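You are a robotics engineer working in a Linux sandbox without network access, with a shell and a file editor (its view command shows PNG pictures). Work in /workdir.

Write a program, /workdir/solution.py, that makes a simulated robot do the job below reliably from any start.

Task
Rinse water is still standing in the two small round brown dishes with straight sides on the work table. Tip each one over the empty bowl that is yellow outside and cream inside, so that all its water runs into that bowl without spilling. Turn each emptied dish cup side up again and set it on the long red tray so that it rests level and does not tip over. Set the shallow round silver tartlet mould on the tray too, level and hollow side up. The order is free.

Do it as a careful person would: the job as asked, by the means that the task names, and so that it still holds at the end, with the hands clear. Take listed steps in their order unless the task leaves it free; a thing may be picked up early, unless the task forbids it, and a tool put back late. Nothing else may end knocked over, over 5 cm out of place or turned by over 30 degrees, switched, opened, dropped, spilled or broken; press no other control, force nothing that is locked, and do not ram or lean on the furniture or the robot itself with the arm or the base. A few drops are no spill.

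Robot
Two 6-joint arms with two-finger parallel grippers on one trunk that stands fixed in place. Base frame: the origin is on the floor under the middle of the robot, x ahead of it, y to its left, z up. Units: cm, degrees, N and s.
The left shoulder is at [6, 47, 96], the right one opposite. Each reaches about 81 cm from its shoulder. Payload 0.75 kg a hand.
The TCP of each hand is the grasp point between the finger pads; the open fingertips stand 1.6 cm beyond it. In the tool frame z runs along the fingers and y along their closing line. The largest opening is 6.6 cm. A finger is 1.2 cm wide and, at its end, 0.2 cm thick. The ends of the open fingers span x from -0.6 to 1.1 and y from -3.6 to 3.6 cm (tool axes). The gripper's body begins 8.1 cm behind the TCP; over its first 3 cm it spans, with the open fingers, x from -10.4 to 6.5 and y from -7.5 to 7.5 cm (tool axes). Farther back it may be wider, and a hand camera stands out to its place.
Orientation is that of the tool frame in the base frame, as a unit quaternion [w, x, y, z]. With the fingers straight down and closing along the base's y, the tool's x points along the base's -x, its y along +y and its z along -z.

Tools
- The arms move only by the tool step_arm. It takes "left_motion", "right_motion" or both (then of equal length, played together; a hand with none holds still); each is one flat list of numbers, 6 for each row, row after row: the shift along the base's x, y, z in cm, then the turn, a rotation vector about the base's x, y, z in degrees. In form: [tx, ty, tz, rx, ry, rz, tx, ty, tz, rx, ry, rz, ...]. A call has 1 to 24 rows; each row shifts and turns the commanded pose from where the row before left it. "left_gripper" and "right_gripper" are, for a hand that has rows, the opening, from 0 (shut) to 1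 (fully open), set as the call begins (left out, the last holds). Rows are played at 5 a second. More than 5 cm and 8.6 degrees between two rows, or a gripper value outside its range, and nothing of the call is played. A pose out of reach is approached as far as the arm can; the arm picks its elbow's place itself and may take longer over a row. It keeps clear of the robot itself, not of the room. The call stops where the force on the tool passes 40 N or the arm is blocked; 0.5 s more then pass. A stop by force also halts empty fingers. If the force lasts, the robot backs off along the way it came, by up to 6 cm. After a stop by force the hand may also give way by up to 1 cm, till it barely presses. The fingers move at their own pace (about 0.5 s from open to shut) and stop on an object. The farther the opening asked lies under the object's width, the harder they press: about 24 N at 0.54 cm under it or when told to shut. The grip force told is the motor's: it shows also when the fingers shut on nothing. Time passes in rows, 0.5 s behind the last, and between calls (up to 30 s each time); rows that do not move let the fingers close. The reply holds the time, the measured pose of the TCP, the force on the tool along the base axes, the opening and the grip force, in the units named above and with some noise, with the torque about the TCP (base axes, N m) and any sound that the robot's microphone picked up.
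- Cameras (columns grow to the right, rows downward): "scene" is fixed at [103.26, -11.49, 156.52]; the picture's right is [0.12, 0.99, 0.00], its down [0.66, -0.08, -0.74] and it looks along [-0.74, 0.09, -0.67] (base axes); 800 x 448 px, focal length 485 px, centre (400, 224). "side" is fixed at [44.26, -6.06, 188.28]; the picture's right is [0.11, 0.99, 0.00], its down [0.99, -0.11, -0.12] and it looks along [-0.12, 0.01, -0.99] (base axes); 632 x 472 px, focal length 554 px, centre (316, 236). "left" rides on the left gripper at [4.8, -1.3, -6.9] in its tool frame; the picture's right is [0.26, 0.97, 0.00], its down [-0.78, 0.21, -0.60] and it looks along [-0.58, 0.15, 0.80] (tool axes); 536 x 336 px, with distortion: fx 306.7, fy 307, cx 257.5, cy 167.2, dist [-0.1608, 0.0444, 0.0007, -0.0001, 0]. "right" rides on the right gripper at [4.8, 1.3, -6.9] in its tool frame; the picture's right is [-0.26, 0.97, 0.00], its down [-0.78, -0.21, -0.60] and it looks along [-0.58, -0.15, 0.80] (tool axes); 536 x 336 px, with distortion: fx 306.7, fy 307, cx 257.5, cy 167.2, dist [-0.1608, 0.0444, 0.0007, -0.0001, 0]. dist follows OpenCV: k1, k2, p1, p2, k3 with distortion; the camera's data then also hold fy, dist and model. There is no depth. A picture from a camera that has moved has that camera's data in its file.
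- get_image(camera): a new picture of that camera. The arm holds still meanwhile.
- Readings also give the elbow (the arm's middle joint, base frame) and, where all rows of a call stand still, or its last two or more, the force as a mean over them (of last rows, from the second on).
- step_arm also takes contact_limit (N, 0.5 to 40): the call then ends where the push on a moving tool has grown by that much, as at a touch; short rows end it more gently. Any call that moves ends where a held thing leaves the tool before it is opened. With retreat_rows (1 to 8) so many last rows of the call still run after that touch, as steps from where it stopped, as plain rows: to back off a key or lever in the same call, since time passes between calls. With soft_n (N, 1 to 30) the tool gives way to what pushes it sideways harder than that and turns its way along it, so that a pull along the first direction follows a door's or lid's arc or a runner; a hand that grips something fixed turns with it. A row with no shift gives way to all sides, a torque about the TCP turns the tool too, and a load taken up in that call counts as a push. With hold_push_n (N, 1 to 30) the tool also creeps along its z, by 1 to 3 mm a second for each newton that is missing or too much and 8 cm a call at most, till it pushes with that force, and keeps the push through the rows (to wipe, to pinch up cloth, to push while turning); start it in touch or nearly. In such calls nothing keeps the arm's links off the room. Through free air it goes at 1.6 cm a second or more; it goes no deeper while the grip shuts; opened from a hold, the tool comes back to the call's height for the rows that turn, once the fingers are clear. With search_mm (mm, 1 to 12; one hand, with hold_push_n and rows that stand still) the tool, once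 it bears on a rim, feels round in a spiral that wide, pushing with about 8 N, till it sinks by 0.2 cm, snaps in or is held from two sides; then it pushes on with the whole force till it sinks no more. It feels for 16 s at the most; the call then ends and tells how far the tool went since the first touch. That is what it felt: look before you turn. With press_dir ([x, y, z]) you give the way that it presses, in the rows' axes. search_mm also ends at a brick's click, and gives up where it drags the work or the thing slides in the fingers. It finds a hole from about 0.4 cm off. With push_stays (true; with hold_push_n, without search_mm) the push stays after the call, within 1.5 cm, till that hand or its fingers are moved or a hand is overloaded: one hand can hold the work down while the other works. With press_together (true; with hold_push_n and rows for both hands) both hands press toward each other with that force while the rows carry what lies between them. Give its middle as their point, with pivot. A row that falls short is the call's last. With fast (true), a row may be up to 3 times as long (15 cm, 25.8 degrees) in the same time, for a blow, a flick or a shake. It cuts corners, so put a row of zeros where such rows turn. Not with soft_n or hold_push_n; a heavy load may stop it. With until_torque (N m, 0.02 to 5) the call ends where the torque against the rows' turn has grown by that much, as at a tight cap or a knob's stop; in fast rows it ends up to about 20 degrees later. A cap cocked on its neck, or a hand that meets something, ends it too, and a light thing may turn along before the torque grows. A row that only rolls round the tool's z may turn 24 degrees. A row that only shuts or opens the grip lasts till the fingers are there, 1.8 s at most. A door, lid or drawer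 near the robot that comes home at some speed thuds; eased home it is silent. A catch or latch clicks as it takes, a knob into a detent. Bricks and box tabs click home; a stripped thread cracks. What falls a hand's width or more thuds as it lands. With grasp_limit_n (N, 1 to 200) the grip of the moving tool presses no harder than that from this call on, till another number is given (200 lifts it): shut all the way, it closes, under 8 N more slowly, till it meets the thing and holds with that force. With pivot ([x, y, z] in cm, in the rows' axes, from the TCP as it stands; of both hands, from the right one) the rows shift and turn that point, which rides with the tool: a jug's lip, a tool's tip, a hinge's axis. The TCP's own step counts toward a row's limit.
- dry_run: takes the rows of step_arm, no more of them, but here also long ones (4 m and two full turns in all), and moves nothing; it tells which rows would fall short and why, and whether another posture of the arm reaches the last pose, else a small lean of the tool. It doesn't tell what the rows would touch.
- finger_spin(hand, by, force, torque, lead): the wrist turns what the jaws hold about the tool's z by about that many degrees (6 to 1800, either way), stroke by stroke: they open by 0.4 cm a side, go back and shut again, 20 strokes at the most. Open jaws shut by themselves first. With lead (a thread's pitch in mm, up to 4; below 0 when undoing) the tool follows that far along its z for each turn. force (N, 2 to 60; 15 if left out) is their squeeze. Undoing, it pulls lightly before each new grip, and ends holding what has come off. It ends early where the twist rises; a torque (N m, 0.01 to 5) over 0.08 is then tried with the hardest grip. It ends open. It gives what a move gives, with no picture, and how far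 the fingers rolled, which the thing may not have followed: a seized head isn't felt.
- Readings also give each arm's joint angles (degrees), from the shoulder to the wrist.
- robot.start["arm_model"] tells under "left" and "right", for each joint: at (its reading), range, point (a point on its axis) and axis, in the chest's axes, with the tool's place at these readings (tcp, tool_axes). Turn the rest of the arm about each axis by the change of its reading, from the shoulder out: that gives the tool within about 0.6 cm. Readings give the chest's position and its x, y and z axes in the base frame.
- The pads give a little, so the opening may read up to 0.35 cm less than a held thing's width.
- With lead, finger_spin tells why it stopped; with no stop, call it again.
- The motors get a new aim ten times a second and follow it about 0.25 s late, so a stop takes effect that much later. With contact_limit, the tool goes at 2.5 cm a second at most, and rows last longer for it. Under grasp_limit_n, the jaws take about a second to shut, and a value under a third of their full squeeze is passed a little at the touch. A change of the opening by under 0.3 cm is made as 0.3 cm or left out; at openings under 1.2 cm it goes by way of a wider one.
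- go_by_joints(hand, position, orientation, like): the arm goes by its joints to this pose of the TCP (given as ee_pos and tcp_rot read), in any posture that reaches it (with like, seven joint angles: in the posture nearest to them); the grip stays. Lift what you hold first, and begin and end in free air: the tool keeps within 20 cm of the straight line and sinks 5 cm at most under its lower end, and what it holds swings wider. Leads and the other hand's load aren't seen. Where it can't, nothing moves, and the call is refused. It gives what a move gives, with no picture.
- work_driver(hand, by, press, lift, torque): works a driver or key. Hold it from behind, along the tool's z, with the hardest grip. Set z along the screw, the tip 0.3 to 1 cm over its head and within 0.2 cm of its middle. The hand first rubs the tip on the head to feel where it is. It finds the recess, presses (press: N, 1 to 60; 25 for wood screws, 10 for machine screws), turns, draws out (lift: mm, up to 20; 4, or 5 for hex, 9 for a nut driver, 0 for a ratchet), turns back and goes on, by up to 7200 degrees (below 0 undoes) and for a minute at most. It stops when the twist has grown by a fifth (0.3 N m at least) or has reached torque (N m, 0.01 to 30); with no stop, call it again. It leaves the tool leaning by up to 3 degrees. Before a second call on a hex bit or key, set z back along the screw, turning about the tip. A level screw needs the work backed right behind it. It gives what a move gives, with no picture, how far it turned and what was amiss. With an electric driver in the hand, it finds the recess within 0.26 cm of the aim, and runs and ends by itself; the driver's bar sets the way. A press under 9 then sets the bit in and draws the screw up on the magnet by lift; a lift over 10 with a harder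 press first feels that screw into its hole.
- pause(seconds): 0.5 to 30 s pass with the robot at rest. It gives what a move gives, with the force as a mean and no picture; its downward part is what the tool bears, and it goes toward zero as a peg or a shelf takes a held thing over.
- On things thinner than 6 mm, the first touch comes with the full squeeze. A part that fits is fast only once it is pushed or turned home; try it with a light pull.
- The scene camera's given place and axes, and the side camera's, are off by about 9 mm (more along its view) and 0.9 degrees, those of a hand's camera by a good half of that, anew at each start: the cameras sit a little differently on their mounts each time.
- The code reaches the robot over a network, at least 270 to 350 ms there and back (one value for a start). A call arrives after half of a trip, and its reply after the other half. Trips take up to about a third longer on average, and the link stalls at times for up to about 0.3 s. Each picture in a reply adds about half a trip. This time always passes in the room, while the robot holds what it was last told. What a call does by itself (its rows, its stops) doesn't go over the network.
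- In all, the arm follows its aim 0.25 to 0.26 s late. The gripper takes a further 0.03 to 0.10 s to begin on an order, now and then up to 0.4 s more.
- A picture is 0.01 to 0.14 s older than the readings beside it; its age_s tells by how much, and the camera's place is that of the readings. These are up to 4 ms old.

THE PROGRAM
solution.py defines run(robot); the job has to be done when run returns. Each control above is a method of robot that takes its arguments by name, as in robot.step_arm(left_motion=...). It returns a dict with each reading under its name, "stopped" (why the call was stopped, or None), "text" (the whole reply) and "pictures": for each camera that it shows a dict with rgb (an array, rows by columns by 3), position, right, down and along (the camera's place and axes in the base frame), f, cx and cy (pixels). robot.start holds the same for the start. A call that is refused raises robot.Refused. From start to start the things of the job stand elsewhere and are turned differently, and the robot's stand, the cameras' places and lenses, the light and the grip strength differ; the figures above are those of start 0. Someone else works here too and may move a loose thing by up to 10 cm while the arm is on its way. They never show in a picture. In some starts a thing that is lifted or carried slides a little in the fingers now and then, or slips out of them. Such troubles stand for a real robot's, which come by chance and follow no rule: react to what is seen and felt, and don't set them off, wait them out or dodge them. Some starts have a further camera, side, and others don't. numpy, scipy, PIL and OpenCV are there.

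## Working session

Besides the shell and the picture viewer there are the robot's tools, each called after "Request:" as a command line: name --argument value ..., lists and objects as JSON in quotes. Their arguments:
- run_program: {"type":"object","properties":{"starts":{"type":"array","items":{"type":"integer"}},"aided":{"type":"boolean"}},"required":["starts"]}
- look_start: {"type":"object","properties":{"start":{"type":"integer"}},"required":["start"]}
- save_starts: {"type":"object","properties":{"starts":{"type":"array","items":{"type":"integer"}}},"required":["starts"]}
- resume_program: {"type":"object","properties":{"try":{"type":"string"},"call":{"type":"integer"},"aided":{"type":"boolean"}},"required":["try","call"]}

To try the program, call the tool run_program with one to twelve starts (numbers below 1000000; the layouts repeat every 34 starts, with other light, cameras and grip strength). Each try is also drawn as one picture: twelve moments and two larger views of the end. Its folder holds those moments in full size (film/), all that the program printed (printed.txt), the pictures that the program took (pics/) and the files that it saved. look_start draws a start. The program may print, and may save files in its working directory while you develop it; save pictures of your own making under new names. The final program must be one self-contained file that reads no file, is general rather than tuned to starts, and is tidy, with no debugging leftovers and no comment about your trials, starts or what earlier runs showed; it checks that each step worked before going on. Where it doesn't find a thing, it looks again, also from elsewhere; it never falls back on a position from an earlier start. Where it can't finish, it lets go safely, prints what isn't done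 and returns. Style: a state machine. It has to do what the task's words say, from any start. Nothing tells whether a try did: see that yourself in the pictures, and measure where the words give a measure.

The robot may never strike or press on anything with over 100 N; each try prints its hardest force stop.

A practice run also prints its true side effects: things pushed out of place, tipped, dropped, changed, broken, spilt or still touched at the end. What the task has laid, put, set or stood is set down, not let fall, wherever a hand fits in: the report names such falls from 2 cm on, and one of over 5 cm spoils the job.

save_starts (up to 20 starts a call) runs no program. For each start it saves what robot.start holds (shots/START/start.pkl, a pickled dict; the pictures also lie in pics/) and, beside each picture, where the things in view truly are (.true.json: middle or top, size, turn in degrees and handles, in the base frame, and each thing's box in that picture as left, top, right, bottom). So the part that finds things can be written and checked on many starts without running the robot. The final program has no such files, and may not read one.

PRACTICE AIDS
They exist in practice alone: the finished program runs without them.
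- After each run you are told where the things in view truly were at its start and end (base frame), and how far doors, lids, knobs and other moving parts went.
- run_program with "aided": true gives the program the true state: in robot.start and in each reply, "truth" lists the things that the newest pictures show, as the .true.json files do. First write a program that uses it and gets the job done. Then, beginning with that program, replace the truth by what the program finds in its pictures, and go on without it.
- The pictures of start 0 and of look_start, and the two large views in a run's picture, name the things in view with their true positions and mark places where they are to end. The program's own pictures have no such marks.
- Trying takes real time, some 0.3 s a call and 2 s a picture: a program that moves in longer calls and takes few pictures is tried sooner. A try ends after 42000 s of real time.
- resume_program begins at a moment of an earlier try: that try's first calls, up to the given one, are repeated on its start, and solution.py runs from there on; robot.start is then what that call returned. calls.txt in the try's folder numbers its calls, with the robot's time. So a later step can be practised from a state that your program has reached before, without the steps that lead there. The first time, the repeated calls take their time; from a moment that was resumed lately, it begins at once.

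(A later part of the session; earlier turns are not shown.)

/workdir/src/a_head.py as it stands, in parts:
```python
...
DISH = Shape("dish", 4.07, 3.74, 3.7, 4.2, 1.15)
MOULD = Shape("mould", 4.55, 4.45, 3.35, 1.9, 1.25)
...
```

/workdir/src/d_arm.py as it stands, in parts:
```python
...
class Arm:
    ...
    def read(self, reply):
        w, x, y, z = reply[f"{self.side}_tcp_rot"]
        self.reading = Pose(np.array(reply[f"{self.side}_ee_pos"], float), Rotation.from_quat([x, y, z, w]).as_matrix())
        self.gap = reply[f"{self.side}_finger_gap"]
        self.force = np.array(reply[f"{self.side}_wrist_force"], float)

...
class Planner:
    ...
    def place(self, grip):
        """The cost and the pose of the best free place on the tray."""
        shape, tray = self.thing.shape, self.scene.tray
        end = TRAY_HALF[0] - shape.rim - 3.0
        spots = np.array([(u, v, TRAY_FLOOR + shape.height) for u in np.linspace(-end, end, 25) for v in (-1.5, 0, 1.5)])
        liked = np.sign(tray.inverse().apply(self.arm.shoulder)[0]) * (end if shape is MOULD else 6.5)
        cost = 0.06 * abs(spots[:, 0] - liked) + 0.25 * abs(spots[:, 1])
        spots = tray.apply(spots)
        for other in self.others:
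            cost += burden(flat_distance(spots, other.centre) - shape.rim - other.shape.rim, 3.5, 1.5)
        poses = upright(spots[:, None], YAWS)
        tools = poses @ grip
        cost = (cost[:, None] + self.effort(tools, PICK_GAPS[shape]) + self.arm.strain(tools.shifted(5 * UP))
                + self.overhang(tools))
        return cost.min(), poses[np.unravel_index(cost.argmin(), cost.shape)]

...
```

```bash
cd /workdir && cat src/e_job.py
```

```text
# ---------------------------------------------------------------- what is on the table

@dataclass(eq=False)
class Thing:
    shape: Shape
    centre: np.ndarray
    wet: bool = False
    placed: bool = False
    lost: bool = False
    tries: int = 0
    measured_by: set = field(default_factory=set)

    def moved_to(self, centre):
        self.centre, self.lost, self.measured_by = centre, False, set()


class Scene:
    """The things and the tray, kept up to date from the fixed cameras."""

    def __init__(self, robot):
        self.robot = robot
        pictures = robot.start["pictures"]
        self.cameras = sorted((name for name in pictures if name not in ("left", "right")),
                              key=lambda name: pictures[name]["along"][2])
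        self.offsets = {}
        self.anchors = 0
        self.things, self.mistakes, self.tray = [], [], None

    @property
    def bowl(self):
        return next((t for t in self.things if t.shape is BOWL), None)

    def missing(self):
        names = [shape.name for shape, count in WANTED.items()
                 if sum(t.shape is shape and not t.lost for t in self.things) < count]
        return names + ["tray"] * (self.tray is None)

    def on_tray(self, thing):
        return beyond_tray(self.tray, thing.centre) < -(thing.shape.foot + 0.8)

    def look(self, shapes=tuple(WANTED)):
        """Sightings and the tray from all fixed cameras. A camera is first brought in line with the others by the tray."""
        sightings, trays = [], []
        for name in self.cameras:
            picture = self.robot.get_image(camera=name)["pictures"][name]
            view = View(picture, self.offsets.get(name, 0.0))
            tray = find_tray(view)
            if name not in self.offsets and tray is not None:
                self.offsets[name] = trays[0].p - tray.p if trays else np.zeros(3)
                view, tray = View(picture, self.offsets[name]), tray.shifted(self.offsets[name])
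            trays += [tray] * (tray is not None)
            sightings += find_vessels(view, shapes) if shapes else []
        if trays:
            self.tray = trays[0]
        return distinct(sightings)

    def update(self, sightings, things=None):
        """Keep things that are seen in their place, follow those that have moved and take on new ones."""
        free = [s for s in sightings if all(flat_distance(s.pose.p, spot) > 4.0 for spot in self.mistakes)]
        pending = list(self.things if things is None else things)
        for reach, sureness in ((4.0, 1.0), (15.0, 1.25), (np.inf, 1.0)):
            for thing in [t for t in pending if t.lost or reach < np.inf]:
                near = next((s for s in free if s.shape is thing.shape and s.match > sureness * s.shape.least_match
                             and flat_distance(s.pose.p, thing.centre) < reach), None)
                if near is not None:
                    free.remove(near)
                    pending.remove(thing)
                    if thing.lost or not thing.measured_by or flat_distance(near.pose.p, thing.centre) > 2.2:
                        thing.moved_to(near.pose.p)
        for one in free if things is None else []:
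            if sum(t.shape is one.shape for t in self.things) < WANTED[one.shape]:
                self.things.append(Thing(one.shape, one.pose.p, wet=one.shape is DISH))

    def anchor(self, thing):
        """Correct the fixed cameras by a thing that a hand camera has just measured."""
        sightings = self.look()
        same = [s for s in sightings if s.shape is thing.shape
                and flat_distance(s.pose.p, thing.centre) < (3.0 if self.anchors else 8.0)]
        if same:
            self.anchors += 1
            shift = (thing.centre - same[0].pose.p) * FLAT * max(1 / self.anchors, 0.5)
            self.offsets = {name: offset + shift for name, offset in self.offsets.items()}
            self.tray = self.tray.shifted(shift)
            sightings = [Sighting(s.shape, s.pose.shifted(shift), s.match) for s in sightings if s is not same[0]]
            for other in self.things:
                if not other.measured_by:
                    other.centre = other.centre + shift
        self.update(sightings, [t for t in self.things if t is not thing])


# ---------------------------------------------------------------- the job

class Job:
    """The state machine: each state is a method that does one step, checks it and returns the next state."""

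    MOST_TRIES = 6
    MOST_STEPS = 220

    def __init__(self, robot):
        self.robot = robot
        self.arms = [Arm(robot, side) for side in ("left", "right")]
        self.scene = Scene(robot)
        self.searches = 0
        self.arm = self.thing = self.planner = None
        self.grip = self.standing = self.spot = None
        self.holding = False

    def run(self):
        state = self.survey
        for _ in range(self.MOST_STEPS):
            try:
                state = state()
            except (Halted, self.robot.Refused) as trouble:
                print(f"{state.__name__}: {trouble}")
                state = self.recover
            if state is None:
                break
        self.wind_up()

    # -- helpers

    def park(self, arm):
        if np.linalg.norm(arm.tool.p - arm.home.p) > 5.0:
            lifted = arm.aim.shifted(max(TABLE_Z + 18.0 - arm.aim.p[2], 0.0) * UP)
            arm.follow([lifted, arm.home], speed=20.0)

    def measure(self, thing, rotation, reach):
        """Look at a standing thing with the hand camera until it is seen well; returns its pose and the view."""
        arm, nearest = self.arm, LOOK_DISTANCE[thing.shape]
        rivals = [t for t in self.scene.things if t is not thing and t.shape is thing.shape and not t.lost]
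        distance = nearest
        for _ in range(5):
            arm.follow(self.planner.route(arm.viewpoint(rotation, thing.centre, distance)), gap=FULL_GAP, rest=2)
            view = arm.look()
            found = [s.pose for s in find_vessels(view, (thing.shape,), close=True)
                     if flat_distance(s.pose.p, thing.centre) < reach
                     and all(flat_distance(s.pose.p, t.centre) > 5.0 for t in rivals)]
            if not found and distance > nearest:
                break
            if not found:
                distance = nearest + 12.0
                continue
            pose = found[0]
            if pose.tilt < 9.0:
                level = shortest_turn(pose.axis, UP)
                arm.skew = arm.reading.r.T @ level @ arm.tool.r
                centre = arm.tool.p + level @ (pose.p - arm.tool.p)
            else:
                centre = pose.p
            well_seen = distance == nearest and flat_distance(centre, thing.centre) < 2.5
            thing.centre, distance = centre, nearest
            if well_seen:
                thing.measured_by.add(arm.side)
                return pose, view
        thing.lost = True
        raise Halted(f"the {thing.shape.name} is not where it was seen")

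    def track(self, pose, reach, tilt):
        """The thing's pose fitted anew in a hand picture, or None where its outline is not found."""
        shape = self.thing.shape
        fitted, match = fit_pose(self.arm.look(), shape, pose, reach, tilt, reach)
        return fitted if match > 0.8 * shape.least_match else None

    def check_hold(self):
        """Make sure that the thing is still pinched, and measure how it sits in the fingers now."""
        arm = self.arm
        if not 0.06 < arm.gap < 1.6:
            self.holding = False
            raise Halted(f"the {self.thing.shape.name} is not in the fingers")
        pose = self.track(arm.tool @ self.grip.inverse(), 0.4, 6.0)
        if pose is not None:
            toward = unit(np.cross(pose.axis, arm.tool.apply(np.array([PAD_X, 0.0, 0.3])) - pose.p))
            frame = Pose(pose.p, np.column_stack([np.cross(toward, pose.axis), toward, pose.axis]))
            self.grip = frame.inverse() @ arm.tool

    def carry(self, pose):
        speed = 8.0 if self.thing.wet else 12.0
        self.arm.follow(self.planner.route(pose @ self.grip, self.grip), speed, 2.5 * speed, rest=1)

    def lower_to_touch(self, deepest):
        """Sink in small steps till the tool no longer follows; returns whether that happened above deepest."""
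        arm = self.arm
        arm.nudge(-0.4 * UP, rest=2)
        lag, push = arm.reading.p[2] - arm.command.p[2], arm.force[2]
        while arm.tool.p[2] > deepest:
            arm.nudge(-0.35 * UP, rest=2)
            behind, harder = arm.reading.p[2] - arm.command.p[2] - lag, arm.force[2] - push
            if behind > 0.55 or (behind > 0.2 and harder > 7.0):
                return True
            lag, push = lag + min(behind, 0.0), push + min(harder, 0.0) / 2
        return False

    def set_down(self, pose):
        """Lower the held thing onto what is under this pose, let go and draw the fingers out."""
        arm, goal = self.arm, pose @ self.grip
        arm.follow([goal.shifted(2.6 * UP)], speed=5.0, rest=1)
        arm.nudge(goal.p + 1.6 * UP - arm.tool.p, rest=2)
        if not self.lower_to_touch(goal.p[2] - 2.0):
            raise Halted("nothing bears the thing where it is to stand")
        self.thing.moved_to((arm.tool @ self.grip.inverse()).p)
        self.holding = False
        arm.set_gap(PICK_GAPS[self.thing.shape])
        self.withdraw()

    def withdraw(self):
        arm = self.arm
        goal = arm.tool.shifted(-(STANDOFF + 3.0) * arm.tool.axis)
        arm.follow([Pose(goal.p, arm.aim.r)], speed=5.0)

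    # -- states

    def survey(self):
        """Look over the table and go on with whatever is left to do."""
        scene = self.scene
        scene.update(scene.look())
        if scene.missing() and self.searches < 4:
            return self.search
        if scene.tray is None:
            return None
        for thing in scene.things:
            thing.placed = thing.placed and scene.on_tray(thing)
        bowl_known = scene.bowl is not None and not scene.bowl.lost
        todo = [t for t in scene.things if t.shape is not BOWL and not t.placed and not t.lost
                and t.tries < self.MOST_TRIES and (bowl_known or not t.wet)]
        if todo:
            self.thing = min(todo, key=lambda t: (t.tries > 2, t.shape is MOULD, t is not self.thing))
            return self.plan
        if any(np.linalg.norm(arm.tool.p - arm.home.p) > 5.0 for arm in self.arms):
            return self.clear_hands
        return None

    def clear_hands(self):
        for arm in self.arms:
            self.park(arm)
        return self.survey

    def search(self):
        """Take the arms out of the cameras' way; if that is not enough, sweep the table with the hand cameras."""
        self.searches += 1
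        for arm in self.arms:
            self.park(arm)
        self.scene.update(self.scene.look())
        for arm in self.arms:
            for swing, radius in ((-10.0, 30.0), (25.0, 34.0), (55.0, 36.0), (40.0, 46.0), (5.0, 42.0)):
                if not self.scene.missing():
                    break
                yaw = -swing * np.sign(arm.shoulder[1])
                arm.follow([upright(arm.shoulder + radius * heading(yaw) + 13 * UP, yaw) @ FINGERS_DOWN],
                           gap=FULL_GAP, rest=2)
                view = arm.look()
                self.scene.update(find_vessels(view, close=True))
                if self.scene.tray is None:
                    self.scene.tray = find_tray(view)
            self.park(arm)
        return self.survey

    def plan(self):
        """Choose the arm and the grip that suit the whole way from the table to the tray."""
        thing, options = self.thing, []
        thing.tries += 1
        for arm, side, lean in product(self.arms, (-1, 1), LEANS[thing.shape]):
            planner, grip = Planner(arm, thing, self.scene), rim_grip(thing.shape, side, lean)
            cost = planner.pick(grip)[0] + 0.03 * lean
            if cost < IMPOSSIBLE:
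                cost += planner.place(grip)[0] + (planner.pour(grip)[0] if thing.wet else 0.0)
            options.append((cost, planner, grip))
        cost, self.planner, self.grip = min(options, key=lambda option: option[0])
        if cost >= IMPOSSIBLE:
            print(f"neither arm has a way to handle the {thing.shape.name}")
            thing.tries += 2
            return self.survey
        self.arm = self.planner.arm
        for arm in self.arms:
            if arm is not self.arm:
                self.park(arm)
        return self.sight_bowl if thing.wet and self.arm.side not in self.scene.bowl.measured_by else self.approach

    def sight_bowl(self):
        """Measure the bowl with the camera of the hand that will pour into it."""
        bowl = self.scene.bowl
        self.measure(bowl, (pouring(bowl.centre, self.planner.pour(self.grip)[1], 0.0) @ self.grip).r, 16.0)
        self.scene.anchor(bowl)
        return self.approach

    def approach(self):
        """Measure the thing from close by, with the hand turned as it will grasp."""
        thing = self.thing
        before = thing.centre
        yaw = self.planner.pick(self.grip)[1]
        pose, _ = self.measure(thing, (upright(thing.centre, yaw) @ self.grip).r, 16.0)
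        self.scene.anchor(thing)
        if flat_distance(thing.centre, before) > 3.0:
            thing.tries -= 1
            return self.plan
        lean = shortest_turn(UP, pose.axis) if pose.tilt >= 9.0 else np.eye(3)
        self.standing = Pose(thing.centre, lean @ turn(yaw * UP))
        return self.grasp

    def grasp(self):
        """Bring the fingers astride the wall, checking the thing's place on the way, and shut them."""
        arm, shape = self.arm, self.thing.shape
        goal = self.standing @ self.grip
        arm.follow([goal.shifted(-(STANDOFF + 2.0) * goal.axis), goal.shifted(-STANDOFF * goal.axis)],
                   speed=8.0, gap=PICK_GAPS[shape] + 1.5, rest=2)
        pose = self.track(self.standing, 0.5, 1.5)
        if pose is None or np.linalg.norm(pose.p - self.standing.p) > 1.8:
            self.withdraw()
            raise Halted(f"the {shape.name} has left its place")
        self.standing = Pose(pose.p, self.standing.r)
        goal = self.standing @ self.grip
        arm.follow([arm.aim.shifted(goal.p - 0.6 * goal.axis - arm.tool.p)], speed=4.0, gap=PICK_GAPS[shape], rest=2)
        pose = self.track(self.standing, 0.35, 1.5)
        if pose is None:
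            self.withdraw()
            raise Halted(f"the {shape.name} has left its place")
        self.standing = Pose(pose.p, self.standing.r)
        arm.settle((self.standing @ self.grip).p, 0.25)
        arm.set_gap(0.0)
        self.holding = True
        self.check_hold()
        return self.lift

    def lift(self):
        """Lift the thing a little and see that it has come along."""
        self.arm.nudge(4.5 * UP, speed=4.0, rest=2)
        self.check_hold()
        return self.over_bowl if self.thing.wet else self.over_tray

    def over_bowl(self):
        """Hold the dish over the bowl, and make sure that the bowl is still there."""
        bowl = self.scene.bowl
        for _ in range(4):
            cost, yaw = self.planner.pour(self.grip)
            if cost >= IMPOSSIBLE:
                raise Halted("the bowl is out of this arm's reach")
            before = bowl.centre
            self.spot = pouring(bowl.centre, yaw, 0.0)
            self.carry(self.spot)
            self.check_hold()
            self.scene.update(self.scene.look((BOWL,)), [bowl])
            if flat_distance(bowl.centre, before) < 1.0:
                return self.pour
        raise Halted("the bowl does not stay in one place")

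    def pour(self):
        """Tip the dish slowly about its lip, let it drain and turn it back."""
        arm, bowl, yaw = self.arm, self.scene.bowl, bearing(self.spot.r[:, 0])

        def tip(first, last, turn_speed, rest=0):
            tilts = np.linspace(first, last, int(abs(last - first) * ROWS_PER_SECOND / turn_speed) + 1)
            arm.follow([pouring(bowl.centre, yaw, tilt) @ self.grip for tilt in tilts], rest=rest)

        tip(0.0, 20.0, 16.0)
        self.check_hold()
        tip(20.0, 70.0, 11.0)
        self.check_hold()
        tip(70.0, FULL_TILT, 16.0, rest=10)
        self.check_hold()
        self.thing.wet = (arm.tool @ self.grip.inverse()).tilt < 95.0
        tip(FULL_TILT, 0.0, 28.0)
        self.check_hold()
        return self.over_bowl if self.thing.wet else self.over_tray

    def over_tray(self):
        """Hold the thing level over a free place on the tray, and make sure that the tray is still there."""
        for _ in range(4):
            cost, self.spot = self.planner.place(self.grip)
            if cost >= IMPOSSIBLE:
                raise Halted("no free place on the tray is in this arm's reach")
            before = self.scene.tray
            self.carry(self.spot.shifted(3.5 * UP))
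            self.check_hold()
            self.scene.look(())
            if flat_distance(self.scene.tray.p, before.p) < 1.5:
                return self.place
        raise Halted("the tray does not stay in one place")

    def place(self):
        self.set_down(self.spot)
        return self.inspect

    def inspect(self):
        """See from close by that the thing stands level on the tray's floor, and that a dish is empty."""
        thing = self.thing
        pose, view = self.measure(thing, self.arm.aim.r, 8.0)
        if thing.shape is DISH and holds_water(view, pose):
            thing.wet = True
        thing.placed = pose.tilt < 9.0 and self.scene.on_tray(thing) and not thing.wet
        return self.survey

    def recover(self):
        """After trouble: put back what is still held, or else open the fingers and rise, then look again."""
        arm = self.arm
        if arm is None:
            return self.survey
        arm.follow([], rest=2)
        if self.holding and arm.gap > 0.06:
            self.carry(self.standing.shifted(3.0 * UP))
            self.set_down(self.standing)
        elif arm.gap < 1.6:
            self.holding = False
            self.thing.lost = True
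            arm.set_gap(PICK_GAPS[self.thing.shape])
        self.park(arm)
        return self.survey

    def wind_up(self):
        """Say what is left undone."""
        undone = [f"the {name} was not found" for name in self.scene.missing()]
        undone += [f"a {t.shape.name} is not {'emptied' if t.wet else 'on the tray'}"
                   for t in self.scene.things if t.shape is not BOWL and not t.placed]
        print("Not done: " + "; ".join(undone) if undone else "Done: both dishes are emptied and on the tray with the mould.")


def run(robot):
    Job(robot).run()
```

```bash
cd /workdir && cat dev/build.sh dev/wrap.py dev/evalplan.py dev/logview.py dev/base.py dev/evalfind.py
```

```text
#!/bin/sh
cd /workdir
cat src/a_head.py src/b_vision.py src/c_find.py src/d_arm.py src/e_job.py > dev/sol.py
if [ "$1" = final ]; then cp dev/sol.py solution.py; else cat dev/sol.py dev/wrap.py > solution.py; fi


# ---- development wrapper
import pickle as _pk, traceback as _tb, time as _time
_LOG = []; _S = {'state': '', 'truth': {}, 't': 0.0}
class _Rec:
    def __init__(s, robot):
        s.r = robot; s.start = robot.start; s.Refused = robot.Refused
        _LOG.append(('start', {}, robot.start, ''))
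    def __getattr__(s, n):
        f = getattr(s.r, n)
        def g(**k):
            out = f(**k); _LOG.append((n, k, out, _S['state']))
            if 't' in out: _S['t'] = out['t']
            if out.get('truth'): _S['truth'] = out['truth']
            ex = [l for l in out['text'].split('\n') if not l.startswith(('t:', 'left_', 'right_', 'chest', 'taken')) and 'joints allow' not in l]
            if ex or out['stopped']: print('   !!', len(_LOG) - 1, out['stopped'], ex)
            return out
        return g
def _truth(shape, p):
    nm = {'dish': 'ramekin', 'mould': 'tartlet', 'bowl': 'yellow'}[shape.name]
    c = [t for t in _S['truth'] if t['name'].startswith(nm)]
    if not c: return ''
    t = min(c, key=lambda t: np.linalg.norm(np.array(t['centre']) - p))
    return t
_FITS = []
def _patch():
    for name in 'survey clear_hands search plan sight_bowl approach grasp lift over_bowl pour over_tray place inspect recover'.split():
        if not hasattr(Job, name): continue
        def mk(name, f):
            def g(self):
                _S['state'] = name
                print(f"[{_S['t']:.0f}s #{len(_LOG)}] {name}")
                out = f(self)
                if name in ('survey',): print('   ', [(t.shape.name, t.centre[:2].round(1).tolist(), 'wet' * t.wet + 'placed' * bool(t.placed) + 'lost' * t.lost) for t in self.scene.things], None if self.scene.tray is None else self.scene.tray.p[:2].round(1))
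                if name == 'plan' and self.arm: print('   ', self.arm.side, self.thing.shape.name, 'grip y', self.grip.r[:, 1].round(2), 'z', self.grip.axis.round(2))
                return out
            g.__name__ = name
            return g
        setattr(Job, name, mk(name, getattr(Job, name)))
    fp, fv = fit_pose, find_vessels
    last = {}
    def fit2(view, shape, pose, *a):
        out = fp(view, shape, pose, *a); last['v'] = (view, shape, pose, a, out); return out
    globals()['fit_pose'] = fit2
    def keep(kind, view, shape, prior, pose, match, arm):
        _FITS.append(dict(kind=kind, call=len(_LOG) - 1, state=_S['state'], shape=shape.name, origin=view.origin, axes=view.axes, prior=(prior.p, prior.r), pose=(pose.p, pose.r), match=match, tool=(arm.tool.p, arm.tool.r), gap=arm.gap, side=arm.side, truth=_truth(shape, pose.p)))
    tr = Job.track
    def track(self, pose, *a, **k):
        out = tr(self, pose, *a, **k); view, shape, prior, _, (fit, m) = last['v']
        t = _truth(shape, fit.p); mid = fit.p - shape.height / 2 * fit.axis
        keep('track', view, shape, pose, fit, m, self.arm)
        print(f"    track #{len(_LOG)-1} m {m:.2f} d(tool) {((fit.p-pose.p)@self.arm.tool.r).round(2)} dtilt {angle_between(fit.axis,pose.axis):.1f} tilt {fit.tilt:.0f} gap {self.arm.gap}" + (f" err {(mid-t['centre']).round(1)} truetilt {t['tilt']}" if t else ''))
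        return out
    Job.track = track
    me = Job.measure
    def measure(self, thing, *a, **k):
        before = thing.centre
        pose, view = me(self, thing, *a, **k); t = _truth(thing.shape, thing.centre)
        m = float(edge_matcher(view, thing.shape, pose, 0.1)(np.zeros((1, 3)), np.zeros((1, 3)))[0])
        keep('measure', view, thing.shape, Pose(before), pose, m, self.arm)
        print(f"    measure #{len(_LOG)-1} {thing.shape.name} m {m:.2f} {thing.centre.round(1)} moved {(thing.centre-before).round(1)} tilt {pose.tilt:.1f} skew {turn_vector(self.arm.skew).round(1)} mount {self.arm.mount.round(2)} {self.arm.mount_match:.2f}" + (f" wet {holds_water(view,pose)}" if thing.shape is DISH else '') + (f" err {(thing.centre-thing.shape.height/2*UP-t['centre']).round(1)}" if t else ''))
        return pose, view
    Job.measure = measure
    nu = Arm.nudge
    def nudge(self, step, *a, **k):
        nu(self, step, *a, **k)
        print(f"      nudge {np.round(step,2)} -> z {self.reading.p[2]:.2f} lag {(self.reading.p-self.command.p).round(2)} Fz {self.force[2]}")
    Arm.nudge = nudge
_run = run
def run(robot):
    _patch()
    try:
        _run(_Rec(robot))
    finally:
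        _pk.dump(_LOG, open('log.pkl', 'wb')); _pk.dump(_FITS, open('fits.pkl', 'wb'))
import sys, json, pickle, time
sys.path.insert(0,'dev')
from sol import *
class Rb: pass
for i in range(34):
    rb=Rb(); rb.start=pickle.load(open(f'shots/{i}/start.pkl','rb'))
    T=json.load(open(f'shots/{i}/pics/000_scene.true.json'))['things']
    job=Job(rb); sc=job.scene
    for t in T:
        sh={'ramekin':DISH,'tartlet mould':MOULD,'yellow prep bowl':BOWL}.get(t['name'])
        if sh: sc.things.append(Thing(sh,np.array([*t['centre'][:2],80+sh.height]),wet=sh is DISH))
        if t['name']=='serving tray': sc.tray=upright(np.array([*t['centre'][:2],80.]),90.)
    line=''; t0=time.time()
    for th in sorted([t for t in sc.things if t.shape is not BOWL],key=lambda t:t.shape is MOULD):
        O=[]
        for arm,side,lean in product(job.arms,(-1,1),LEANS[th.shape]):
            pl,g=Planner(arm,th,sc),rim_grip(th.shape,side,lean)
            a=pl.pick(g)
            if a[0]>100: continue
            b=pl.pour(g) if th.wet else (0,0); c=pl.place(g)
            O.append((a[0]+b[0]+c[0]+.03*lean,arm.side[0],side,lean,a,b,c))
        o=min(O,key=lambda o:o[0]); th.centre=o[6][1].p
        line+=f"| {o[1]}{o[2]:+d} {o[3]:.0f} pk {o[4][0]:.1f}@{o[4][1]:.0f} po {o[5][0]:.1f}@{o[5][1]:.0f} pl {o[6][0]:.1f} ({th.centre[0]:.0f},{th.centre[1]:.0f}) "
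    print(i,line)
print(time.time()-t0)
import sys, pickle, numpy as np, cv2
sys.path.insert(0,'dev')
from mont import mont
log=pickle.load(open(sys.argv[1]+'/log.pkl','rb')); cam=sys.argv[2]
ims=[]
for i,(n,k,o,tag) in enumerate(log):
    if n=='get_image' and k['camera'] in cam.split(','):
        im=o['pictures'][k['camera']]['rgb'].copy(); cv2.putText(im,f'{i} {tag}',(5,25),0,0.8,(0,255,0),2); ims.append(im)
a,b=(int(sys.argv[4]),int(sys.argv[5])) if len(sys.argv)>4 else (0,99)
print(len(ims))
cv2.imwrite(sys.argv[3],mont(ims[a:b],4,480)[...,::-1])
import pickle
import numpy as np
import cv2
from scipy.spatial.transform import Rotation as Rot

UP = np.array([0., 0., 1.])
def unit(v):
    v = np.asarray(v, float); return v / np.linalg.norm(v)
def turn(axis, deg):
    return Rot.from_rotvec(unit(axis) * np.radians(deg)).as_matrix()
def heading(deg):
    return np.array([np.cos(np.radians(deg)), np.sin(np.radians(deg)), 0.])
def rotvec(R):
    return np.degrees(Rot.from_matrix(R).as_rotvec())
def qmat(q):
    return Rot.from_quat([q[1], q[2], q[3], q[0]]).as_matrix()

class Log:
    def __init__(s, robot):
        s.r = robot; s.log = [('start', {}, robot.start, '')]; s.start = robot.start; s.tag=''; s.last=robot.start
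        s.Refused = robot.Refused
    def __getattr__(s, n):
        f = getattr(s.r, n)
        def g(**k):
            out = f(**k); s.log.append((n, k, out, s.tag))
            if 'left_ee_pos' in out: s.last=out
            return out
        return g
    def save(s):
        pickle.dump(s.log, open('log.pkl', 'wb'))

class Arm:
    def __init__(s, robot, side):
        s.r = robot; s.side = side
        s.read(robot.start); s.cp = s.p.copy(); s.cR = s.R.copy()
        s.sh = np.array([6., 47. if side == 'left' else -47., 96.])
    def read(s, o):
        s.o = o
        s.p = np.array(o[s.side + '_ee_pos']); s.R = qmat(o[s.side + '_tcp_rot'])
        s.gap = o[s.side + '_finger_gap']; s.F = np.array(o[s.side + '_wrist_force'])
    def report(s, tag):
        print(f"{tag:10s} t={s.o['t']:.1f} cmd {s.cp.round(2)} dp {(s.p-s.cp).round(2)} dR {rotvec(s.R@s.cR.T).round(1)} F {s.F} gap {s.gap} gf {s.o[s.side+'_finger_force']} q {s.o[s.side+'_joint angles']} {s.o['stopped']}")
    def path(s, poses, step=2.5, dstep=5., grip=None, hold=0, tag='', **kw):
        rows = []
        p, R = s.cp, s.cR
        for p1, R1 in poses:
            rv = rotvec(R1 @ R.T); d = p1 - p
            n = int(max(1, np.ceil(np.linalg.norm(d) / step), np.ceil(np.linalg.norm(rv) / dstep)))
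            rows += [np.r_[d, rv] / n] * n
            p, R = p1, R1
        rows += [np.zeros(6)] * hold
        s.r.tag = tag
        for i in range(0, len(rows), 24):
            a = {s.side + '_motion': [float(x) for x in np.ravel(rows[i:i + 24])]}
            if grip is not None: a[s.side + '_gripper'] = grip
            o = s.r.step_arm(**a, **kw); s.read(o)
            if o['stopped']: break
        s.cp, s.cR = p.copy(), R.copy()
        s.report(tag)
        return o
    def go(s, p, R=None, **kw):
        return s.path([(np.array(p, float), s.cR if R is None else R)], **kw)
    def pic(s, tag, cams=None):
        s.r.tag = tag
        for c in cams or [s.side]:
            o = s.r.get_image(camera=c)
        return o

def tool_R(yaw, lean):
    out = heading(yaw)
    z = -np.cos(np.radians(lean)) * UP + np.sin(np.radians(lean)) * out
    y = np.cross(UP, out)
    return np.column_stack([np.cross(y, z), y, z])
import sys, os, json, pickle, time
exec(''.join(open(f'src/{n}.py').read() for n in('a_head','b_vision','c_find')))
from multiprocessing import Pool
NM={'dish':'ramekin','mould':'tartlet mould','bowl':'yellow prep bowl'}
def one(i):
    s=pickle.load(open(f'shots/{i}/start.pkl','rb')); out=[]
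    T=json.load(open(f'shots/{i}/pics/000_scene.true.json'))['things']
    for cam in ('scene','side'):
        t0=time.time(); v=View(s['pictures'][cam]); F=find_vessels(v); tr=find_tray(v); msg=[]; E=[]
        used=set()
        for f in F:
            c=[(flat_distance(np.array(t['centre']),f.pose.p),k) for k,t in enumerate(T) if t['name']==NM[f.shape.name]]
            d,k=min(c)
            if d<7.5 and k not in used: used.add(k); E.append((f.pose.p-T[k]['centre'])[:2])
            else: msg.append(f'FALSE {f.shape.name} {f.pose.p[:2].round()} {f.match:.2f}')
        msg+=[f"MISS {t['name']}" for k,t in enumerate(T) if t['name'] in NM.values() and k not in used]
        t=[t for t in T if t['name']=='serving tray'][0]
        te=None if tr is None else np.r_[(tr.p-t['centre'])[:2]-np.mean(E,0),wrap(2*(bearing(tr.r[:,0])-90))/2]
        wet=[holds_water(v,f.pose) for f in F if f.shape is DISH]
        if False in wet: msg.append('dry')
        out.append((i,cam,msg,te,np.abs(E-np.mean(E,0)).max(),time.time()-t0))
    return out
if __name__=='__main__':
    cv2.setNumThreads(1)
    ids=sorted(int(d) for d in os.listdir('shots'))
    with Pool(2) as p: R=sum(p.map(one,ids),[])
    for r in R:
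        if r[2] or r[3] is None: print(r[:4])
    for cam in('scene','side'):
        X=np.array([r[3] for r in R if r[3] is not None and r[1]==cam]); print(cam,'tray',X.mean(0).round(2),X.std(0).round(2),np.abs(X).max(0).round(2),'spread',np.percentile([r[4] for r in R if r[1]==cam],[50,90,100]).round(2))
    print('time',np.mean([r[5] for r in R]))
```

View /workdir/start0/pics/000_scene.png

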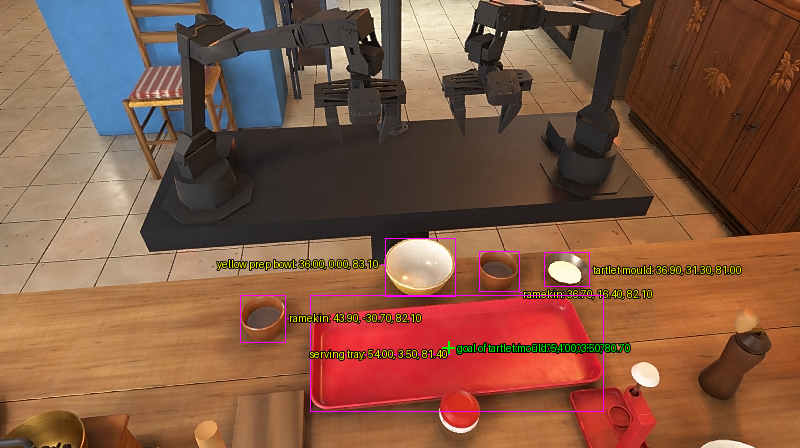

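```bash
cd /workdir && export OMP_NUM_THREADS=1 OPENBLAS_NUM_THREADS=1 && sh dev/build.sh && python dev/evalplan.py; cat shots/0/pics/000_scene.true.json | head -80
```

```text
0 | l-1 22 pk 0.1@-130 po 0.0@-150 pl 0.0 (54,9) | r+1 22 pk 0.1@110 po 0.0@150 pl 0.3 (54,-5) | l-1 0 pk 0.2@-170 po 0.0@0 pl 0.5 (54,21) 
1 | l-1 22 pk 0.0@-140 po 0.0@-150 pl 0.1 (54,6) | r+1 22 pk 0.1@120 po 0.0@160 pl 0.0 (54,-7) | l-1 0 pk 0.2@-150 po 0.0@0 pl 101.5 (54,16) 
2 | l-1 32 pk 0.1@-180 po 0.1@-150 pl 0.0 (54,4) | r+1 22 pk 0.2@170 po 0.0@150 pl 0.1 (54,-7) | l+1 0 pk 0.3@120 po 0.0@0 pl 0.5 (54,16) 
3 | l-1 22 pk 0.1@-130 po 0.3@-150 pl 0.0 (54,9) | r+1 22 pk 0.1@110 po 0.0@160 pl 0.3 (54,-5) | l+1 0 pk 0.2@140 po 0.0@0 pl 0.6 (54,21) 
4 | l-1 32 pk 0.1@-110 po 0.0@-150 pl 0.0 (59,9) | r+1 22 pk 0.1@100 po 0.0@150 pl 0.6 (59,-13) | l+1 0 pk 0.2@140 po 0.0@0 pl 0.4 (59,21) 
5 | l-1 22 pk 0.1@-120 po 0.0@-160 pl 0.0 (54,9) | r+1 22 pk 0.1@110 po 0.0@150 pl 0.3 (54,-5) | l-1 0 pk 0.2@-150 po 0.0@0 pl 0.5 (54,21) 
6 | r+1 22 pk 0.0@150 po 0.0@150 pl 0.1 (54,-7) | r+1 22 pk 0.1@120 po 0.0@150 pl 0.7 (54,-19) | l+1 0 pk 0.4@120 po 0.0@0 pl 0.4 (54,12) 
7 | l-1 32 pk 0.1@-110 po 0.1@-140 pl 0.2 (59,7) | r-1 22 pk 0.1@-60 po 0.0@-50 pl 0.3 (59,-12) | l-1 0 pk 0.1@-170 po 0.0@0 pl 103.6 (59,16) 
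8 | l-1 22 pk 0.1@-130 po 0.1@-150 pl 0.1 (54,6) | r+1 22 pk 0.1@150 po 0.0@160 pl 0.1 (54,-9) | l-1 0 pk 0.2@-170 po 0.0@0 pl 101.5 (54,16) 
9 | l-1 22 pk 0.2@-110 po 0.1@-150 pl 0.1 (54,6) | r+1 22 pk 0.1@110 po 0.0@160 pl 0.1 (54,-9) | l-1 0 pk 0.2@-160 po 0.0@0 pl 101.5 (54,16) 
10 | l-1 22 pk 0.1@-130 po 0.0@-150 pl 0.0 (54,9) | r+1 22 pk 0.1@100 po 0.0@160 pl 0.3 (54,-5) | l+1 0 pk 0.2@130 po 0.0@0 pl 0.6 (54,21) 
11 | l-1 22 pk 0.1@-130 po 0.1@-150 pl 0.1 (54,6) | r+1 22 pk 0.1@100 po 0.0@160 pl 0.1 (54,-9) | l-1 0 pk 0.1@-160 po 0.0@0 pl 101.5 (54,16) 
12 | l-1 22 pk 0.1@-130 po 0.0@-150 pl 0.1 (54,6) | r+1 22 pk 0.1@130 po 0.0@150 pl 0.0 (54,-7) | l-1 0 pk 0.2@-170 po 0.0@0 pl 101.5 (54,16) 
13 | l-1 22 pk 0.1@-120 po 0.0@-150 pl 0.1 (54,6) | r+1 22 pk 0.1@100 po 0.0@160 pl 0.0 (54,-7) | l-1 0 pk 0.2@-160 po 0.0@0 pl 101.5 (54,16) 
14 | l-1 22 pk 0.2@-110 po 0.0@-150 pl 0.0 (54,9) | r+1 22 pk 0.1@110 po 0.0@150 pl 0.3 (54,-5) | l-1 0 pk 0.2@-150 po 0.0@0 pl 0.5 (54,21) 
15 | l-1 22 pk 0.0@-140 po 0.1@-150 pl 0.1 (54,6) | r+1 22 pk 0.1@150 po 0.0@160 pl 0.1 (54,-9) | l-1 0 pk 0.2@-170 po 0.0@0 pl 101.5 (54,16) 
16 | l-1 22 pk 0.1@-120 po 0.1@-150 pl 0.1 (54,6) | r+1 22 pk 0.1@110 po 0.0@160 pl 0.1 (54,-9) | l+1 0 pk 0.2@140 po 0.0@0 pl 101.5 (54,16) 
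17 | l-1 22 pk 0.1@-130 po 0.0@-150 pl 0.0 (54,9) | r+1 22 pk 0.1@100 po 0.0@150 pl 0.3 (54,-5) | l-1 0 pk 0.2@-160 po 0.0@0 pl 0.5 (54,21) 
18 | l-1 22 pk 0.0@-150 po 0.1@-150 pl 0.1 (54,6) | r+1 22 pk 0.1@100 po 0.0@160 pl 0.1 (54,-9) | l+1 0 pk 0.3@140 po 0.0@0 pl 101.5 (54,16) 
19 | r+1 32 pk 0.4@-180 po 0.0@160 pl 0.1 (54,-7) | r+1 22 pk 0.2@160 po 0.0@150 pl 0.7 (54,-19) | l-1 0 pk 0.2@-170 po 0.0@0 pl 0.4 (54,16) 
20 | l-1 22 pk 0.1@-130 po 0.0@-150 pl 0.1 (54,6) | r+1 22 pk 0.1@120 po 0.0@160 pl 0.0 (54,-7) | l+1 0 pk 0.1@140 po 0.0@0 pl 101.5 (54,16) 
21 | l-1 22 pk 0.0@-140 po 0.1@-150 pl 0.1 (54,6) | r+1 22 pk 0.1@90 po 0.0@160 pl 0.1 (54,-9) | l-1 0 pk 0.1@-170 po 0.0@0 pl 101.5 (54,16) 
22 | l-1 22 pk 0.0@-140 po 0.1@-150 pl 0.1 (54,6) | r+1 22 pk 0.1@110 po 0.0@160 pl 0.0 (54,-7) | l-1 0 pk 0.1@-170 po 0.0@0 pl 101.5 (54,16) 
23 | l-1 22 pk 0.1@-120 po 0.1@-150 pl 0.1 (54,6) | r+1 22 pk 0.1@100 po 0.0@160 pl 0.1 (54,-9) | l-1 0 pk 0.2@-160 po 0.0@0 pl 101.5 (54,16) 
24 | r+1 22 pk 0.1@160 po 0.0@160 pl 0.1 (54,-9) | r+1 22 pk 0.1@140 po 0.0@160 pl 1.0 (54,-19) | l-1 0 pk 0.2@-160 po 0.0@0 pl 0.4 (54,16) 
25 | l-1 22 pk 0.1@-130 po 0.1@-150 pl 0.1 (54,6) | r+1 22 pk 0.1@100 po 0.0@160 pl 0.1 (54,-9) | l-1 0 pk 0.2@-170 po 0.0@0 pl 101.5 (54,16) 
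26 | l-1 22 pk 0.1@-130 po 0.1@-150 pl 0.1 (54,6) | r+1 22 pk 0.2@100 po 0.0@160 pl 0.1 (54,-9) | l+1 0 pk 0.2@120 po 0.0@0 pl 101.5 (54,16) 
27 | l-1 22 pk 0.0@-140 po 0.1@-150 pl 0.1 (54,6) | r+1 22 pk 0.1@100 po 0.0@160 pl 0.1 (54,-9) | l-1 0 pk 0.2@-170 po 0.0@0 pl 101.5 (54,16) 
28 | l-1 22 pk 0.0@-150 po 0.1@-150 pl 0.1 (54,6) | r+1 22 pk 0.2@110 po 0.0@160 pl 0.1 (54,-9) | l-1 0 pk 0.2@-160 po 0.0@0 pl 101.5 (54,16) 
29 | l-1 22 pk 0.1@-120 po 0.0@-150 pl 0.1 (54,6) | r+1 22 pk 0.1@100 po 0.0@160 pl 0.0 (54,-7) | l+1 0 pk 0.2@130 po 0.0@0 pl 101.5 (54,16) 
30 | l-1 22 pk 0.1@-110 po 0.0@-150 pl 0.0 (54,9) | r+1 22 pk 0.1@100 po 0.0@150 pl 0.3 (54,-5) | l-1 0 pk 0.2@-150 po 0.0@0 pl 0.5 (54,21) 
31 | l-1 22 pk 0.0@-130 po 0.1@-140 pl 0.2 (59,12) | r+1 32 pk 0.2@90 po 0.0@150 pl 0.3 (59,-7) | l+1 0 pk 0.1@150 po 0.0@0 pl 103.6 (59,21) 
32 | l-1 22 pk 0.0@-140 po 0.1@-150 pl 0.1 (54,6) | r+1 22 pk 0.1@120 po 0.0@160 pl 0.1 (54,-9) | l+1 0 pk 0.4@120 po 0.0@0 pl 101.5 (54,16) 
33 | l-1 22 pk 0.0@-140 po 0.1@-140 pl 0.2 (59,12) | r+1 22 pk 0.0@130 po 0.1@140 pl 0.6 (59,-13) | l-1 0 pk 0.2@-170 po 0.0@0 pl 2.0 (59,1) 
0.42599010467529297
{"time_s": 0.0, "things": [{"name": "ramekin", "centre": [36.7, 16.4, 82.1], "size": [8.2, 8.2, 4.2], "yaw": 91.0, "tilt": 0, "foot_top_z": [80.0, 84.2], "box": [479, 251, 519, 291]}, {"name": "yellow prep bowl", "centre": [36.0, 0.0, 83.1], "size": [14.0, 13.3, 6.1], "yaw": 90.0, "tilt": 0, "foot_top_z": [80.0, 86.1], "box": [385, 238, 455, 296]}, {"name": "serving tray", "centre": [54.0, 3.5, 81.4], "size": [19.0, 50.0, 2.8], "yaw": -180.0, "tilt": 0, "foot_top_z": [80.0, 82.8], "box": [310, 295, 603, 411]}, {"name": "ramekin", "centre": [43.9, -30.7, 82.1], "size": [8.2, 8.2, 4.2], "yaw": -96.0, "tilt": 0, "foot_top_z": [80.0, 84.2],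 "box": [240, 295, 285, 342]}, {"name": "tartlet mould", "centre": [36.9, 31.3, 81.0], "size": [9.2, 8.0, 1.9], "yaw": -76.0, "tilt": 0, "foot_top_z": [80.0, 81.9], "box": [544, 252, 589, 286]}]}
```

```bash
cd /workdir && export OMP_NUM_THREADS=1 OPENBLAS_NUM_THREADS=1 && python - <<'E'
import re
p='src/d_arm.py'; s=open(p).read()
s=s.replace("np.linspace(-end, end, 25) for v in (-1.5, 0, 1.5)","np.linspace(-end, end, 36) for v in (-1.5, 0, 1.5)")
s=s.replace("(end if shape is MOULD else 6.5)","(end if shape is MOULD else 7.0)")
open(p,'w').write(s)
p='src/e_job.py'; s=open(p).read()
s=s.replace("(t.tries > 2, t.shape is MOULD, t is not self.thing)","(t.tries > 2, t.shape is DISH, t is not self.thing)")
open(p,'w').write(s)
p='dev/evalplan.py'; s=open(p).read()
s=s.replace("key=lambda t:t.shape is MOULD","key=lambda t:t.shape is DISH")
open(p,'w').write(s)
E
sh dev/build.sh && python dev/evalplan.py
```

```text
0 | l-1 0 pk 0.2@-170 po 0.0@0 pl 0.4 (54,21) | l-1 22 pk 0.1@-130 po 0.0@-150 pl 0.1 (54,9) | r+1 22 pk 0.1@110 po 0.0@150 pl 0.2 (54,-6) 
1 | l-1 0 pk 0.2@-150 po 0.0@0 pl 0.4 (54,16) | r+1 32 pk 0.0@150 po 0.0@160 pl 0.0 (54,-8) | r+1 22 pk 0.1@120 po 0.0@160 pl 0.7 (54,-19) 
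2 | l+1 0 pk 0.3@120 po 0.0@0 pl 0.4 (54,11) | r+1 32 pk 0.2@170 po 0.0@160 pl 0.1 (54,-8) | r+1 22 pk 0.2@170 po 0.0@150 pl 0.7 (54,-19) 
3 | l+1 0 pk 0.2@140 po 0.0@0 pl 0.4 (54,16) | l-1 32 pk 0.2@-180 po 0.1@-150 pl 0.4 (54,4) | r+1 22 pk 0.1@110 po 0.0@160 pl 0.3 (54,-7) 
4 | l+1 0 pk 0.2@140 po 0.0@0 pl 0.3 (59,21) | l-1 32 pk 0.1@-110 po 0.0@-150 pl 0.1 (59,9) | r+1 22 pk 0.1@100 po 0.0@150 pl 0.6 (59,-12) 
5 | l-1 0 pk 0.2@-150 po 0.0@0 pl 0.4 (54,21) | l-1 22 pk 0.1@-120 po 0.0@-160 pl 0.1 (54,9) | r+1 22 pk 0.1@110 po 0.0@150 pl 0.2 (54,-6) 
6 | l+1 0 pk 0.4@120 po 0.0@0 pl 0.4 (54,11) | r+1 22 pk 0.0@150 po 0.0@150 pl 0.1 (54,-8) | r+1 22 pk 0.1@120 po 0.0@150 pl 0.7 (54,-19) 
7 | l-1 0 pk 0.1@-170 po 0.0@0 pl 0.3 (59,16) | l-1 32 pk 0.1@-110 po 0.1@-140 pl 0.6 (59,4) | r-1 22 pk 0.1@-60 po 0.0@-50 pl 0.3 (59,-12) 
8 | l-1 0 pk 0.2@-170 po 0.0@0 pl 0.4 (54,16) | l-1 22 pk 0.1@-130 po 0.1@-150 pl 0.4 (54,4) | r+1 22 pk 0.1@150 po 0.0@160 pl 0.0 (54,-8) 
9 | l+1 0 pk 0.2@130 po 0.0@0 pl 0.4 (54,11) | l-1 32 pk 0.2@-100 po 0.1@-150 pl 0.8 (54,-1) | r+1 22 pk 0.1@110 po 0.0@160 pl 0.3 (54,-12) 
10 | l+1 0 pk 0.2@130 po 0.0@0 pl 0.4 (54,16) | l-1 22 pk 0.1@-130 po 0.0@-150 pl 0.7 (54,4) | r+1 22 pk 0.1@100 po 0.0@160 pl 0.3 (54,-7) 
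11 | l-1 0 pk 0.1@-160 po 0.0@0 pl 0.4 (54,16) | l-1 22 pk 0.1@-130 po 0.1@-150 pl 0.4 (54,4) | r+1 22 pk 0.1@100 po 0.0@160 pl 0.0 (54,-8) 
12 | l-1 0 pk 0.2@-170 po 0.0@0 pl 0.4 (54,16) | l-1 22 pk 0.1@-130 po 0.0@-150 pl 0.4 (54,4) | r+1 22 pk 0.1@130 po 0.0@150 pl 0.0 (54,-8) 
13 | l-1 0 pk 0.2@-160 po 0.0@0 pl 0.4 (54,16) | l-1 22 pk 0.1@-120 po 0.0@-150 pl 0.4 (54,4) | r+1 22 pk 0.1@100 po 0.0@160 pl 0.0 (54,-8) 
14 | l+1 0 pk 0.2@140 po 0.0@0 pl 0.4 (54,16) | l-1 32 pk 0.2@-100 po 0.0@-160 pl 0.4 (54,4) | r+1 22 pk 0.1@110 po 0.0@150 pl 0.3 (54,-7) 
15 | l-1 0 pk 0.2@-170 po 0.0@0 pl 0.4 (54,16) | r+1 32 pk 0.0@160 po 0.0@160 pl 0.0 (54,-9) | r+1 22 pk 0.1@150 po 0.0@160 pl 1.1 (54,-19) 
16 | l+1 0 pk 0.2@140 po 0.0@0 pl 0.4 (54,11) | l-1 32 pk 0.2@-110 po 0.1@-150 pl 0.8 (54,-1) | r+1 22 pk 0.1@110 po 0.0@160 pl 0.3 (54,-12) 
17 | l-1 0 pk 0.2@-160 po 0.0@0 pl 0.4 (54,21) | l-1 22 pk 0.1@-130 po 0.0@-150 pl 0.1 (54,9) | r+1 22 pk 0.1@100 po 0.0@150 pl 0.2 (54,-6) 
18 | l+1 0 pk 0.3@140 po 0.0@0 pl 0.4 (54,11) | r+1 32 pk 0.1@170 po 0.0@160 pl 0.0 (54,-9) | r+1 22 pk 0.1@100 po 0.0@160 pl 1.1 (54,-19) 
19 | l-1 0 pk 0.2@-170 po 0.0@0 pl 0.4 (54,16) | r+1 32 pk 0.4@-180 po 0.0@160 pl 0.1 (54,-9) | r+1 22 pk 0.2@160 po 0.0@150 pl 1.1 (54,-19) 
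20 | l+1 0 pk 0.1@140 po 0.0@0 pl 0.4 (54,11) | l-1 32 pk 0.2@-110 po 0.0@-160 pl 0.8 (54,-1) | r+1 22 pk 0.1@120 po 0.0@160 pl 0.3 (54,-12) 
21 | l-1 0 pk 0.1@-170 po 0.0@0 pl 0.4 (54,16) | r+1 32 pk 0.0@170 po 0.0@160 pl 0.0 (54,-9) | r+1 22 pk 0.1@90 po 0.0@160 pl 1.1 (54,-19) 
22 | l-1 0 pk 0.1@-170 po 0.0@0 pl 0.4 (54,16) | r+1 32 pk 0.1@160 po 0.0@160 pl 0.0 (54,-8) | r+1 22 pk 0.1@110 po 0.0@160 pl 0.7 (54,-19) 
23 | l-1 0 pk 0.2@-160 po 0.0@0 pl 0.4 (54,16) | l-1 22 pk 0.1@-120 po 0.1@-150 pl 0.4 (54,4) | r+1 22 pk 0.1@100 po 0.0@160 pl 0.0 (54,-8) 
24 | l-1 0 pk 0.2@-160 po 0.0@0 pl 0.4 (54,16) | r+1 22 pk 0.1@160 po 0.0@160 pl 0.0 (54,-8) | r+1 22 pk 0.1@140 po 0.0@160 pl 0.7 (54,-19) 
25 | l-1 0 pk 0.2@-170 po 0.0@0 pl 0.4 (54,16) | l-1 22 pk 0.1@-130 po 0.1@-150 pl 0.4 (54,4) | r+1 22 pk 0.1@100 po 0.0@160 pl 0.0 (54,-8) 
26 | l+1 0 pk 0.2@120 po 0.0@0 pl 0.4 (54,11) | l-1 32 pk 0.2@-110 po 0.1@-150 pl 0.8 (54,-1) | r+1 22 pk 0.2@100 po 0.0@160 pl 0.3 (54,-12) 
27 | l-1 0 pk 0.2@-170 po 0.0@0 pl 0.4 (54,16) | r+1 32 pk 0.0@160 po 0.0@160 pl 0.0 (54,-9) | r+1 22 pk 0.1@100 po 0.0@160 pl 1.1 (54,-19) 
28 | l-1 0 pk 0.2@-160 po 0.0@0 pl 0.4 (54,16) | r+1 22 pk 0.4@150 po 0.0@160 pl 0.0 (54,-8) | r+1 22 pk 0.2@110 po 0.0@160 pl 0.7 (54,-19) 
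29 | l+1 0 pk 0.2@130 po 0.0@0 pl 0.4 (54,11) | l-1 32 pk 0.2@-110 po 0.0@-160 pl 0.8 (54,-1) | r+1 22 pk 0.1@100 po 0.0@160 pl 0.3 (54,-12) 
30 | l-1 0 pk 0.2@-150 po 0.0@0 pl 0.4 (54,21) | l-1 22 pk 0.1@-110 po 0.0@-150 pl 0.1 (54,9) | r+1 22 pk 0.1@100 po 0.0@150 pl 0.2 (54,-6) 
31 | l+1 0 pk 0.1@150 po 0.0@0 pl 0.3 (59,21) | l-1 32 pk 0.1@-110 po 0.0@-150 pl 0.1 (59,9) | r+1 32 pk 0.2@90 po 0.0@150 pl 0.3 (59,-7) 
32 | l+1 0 pk 0.4@120 po 0.0@0 pl 0.4 (54,11) | r+1 32 pk 0.3@170 po 0.0@160 pl 0.0 (54,-9) | r+1 22 pk 0.1@120 po 0.0@160 pl 1.1 (54,-19) 
33 | l-1 0 pk 0.2@-170 po 0.0@0 pl 0.3 (59,21) | l-1 32 pk 0.1@-110 po 0.0@-150 pl 0.1 (59,9) | r+1 22 pk 0.0@130 po 0.1@140 pl 0.6 (59,-12) 
0.5203695297241211
```

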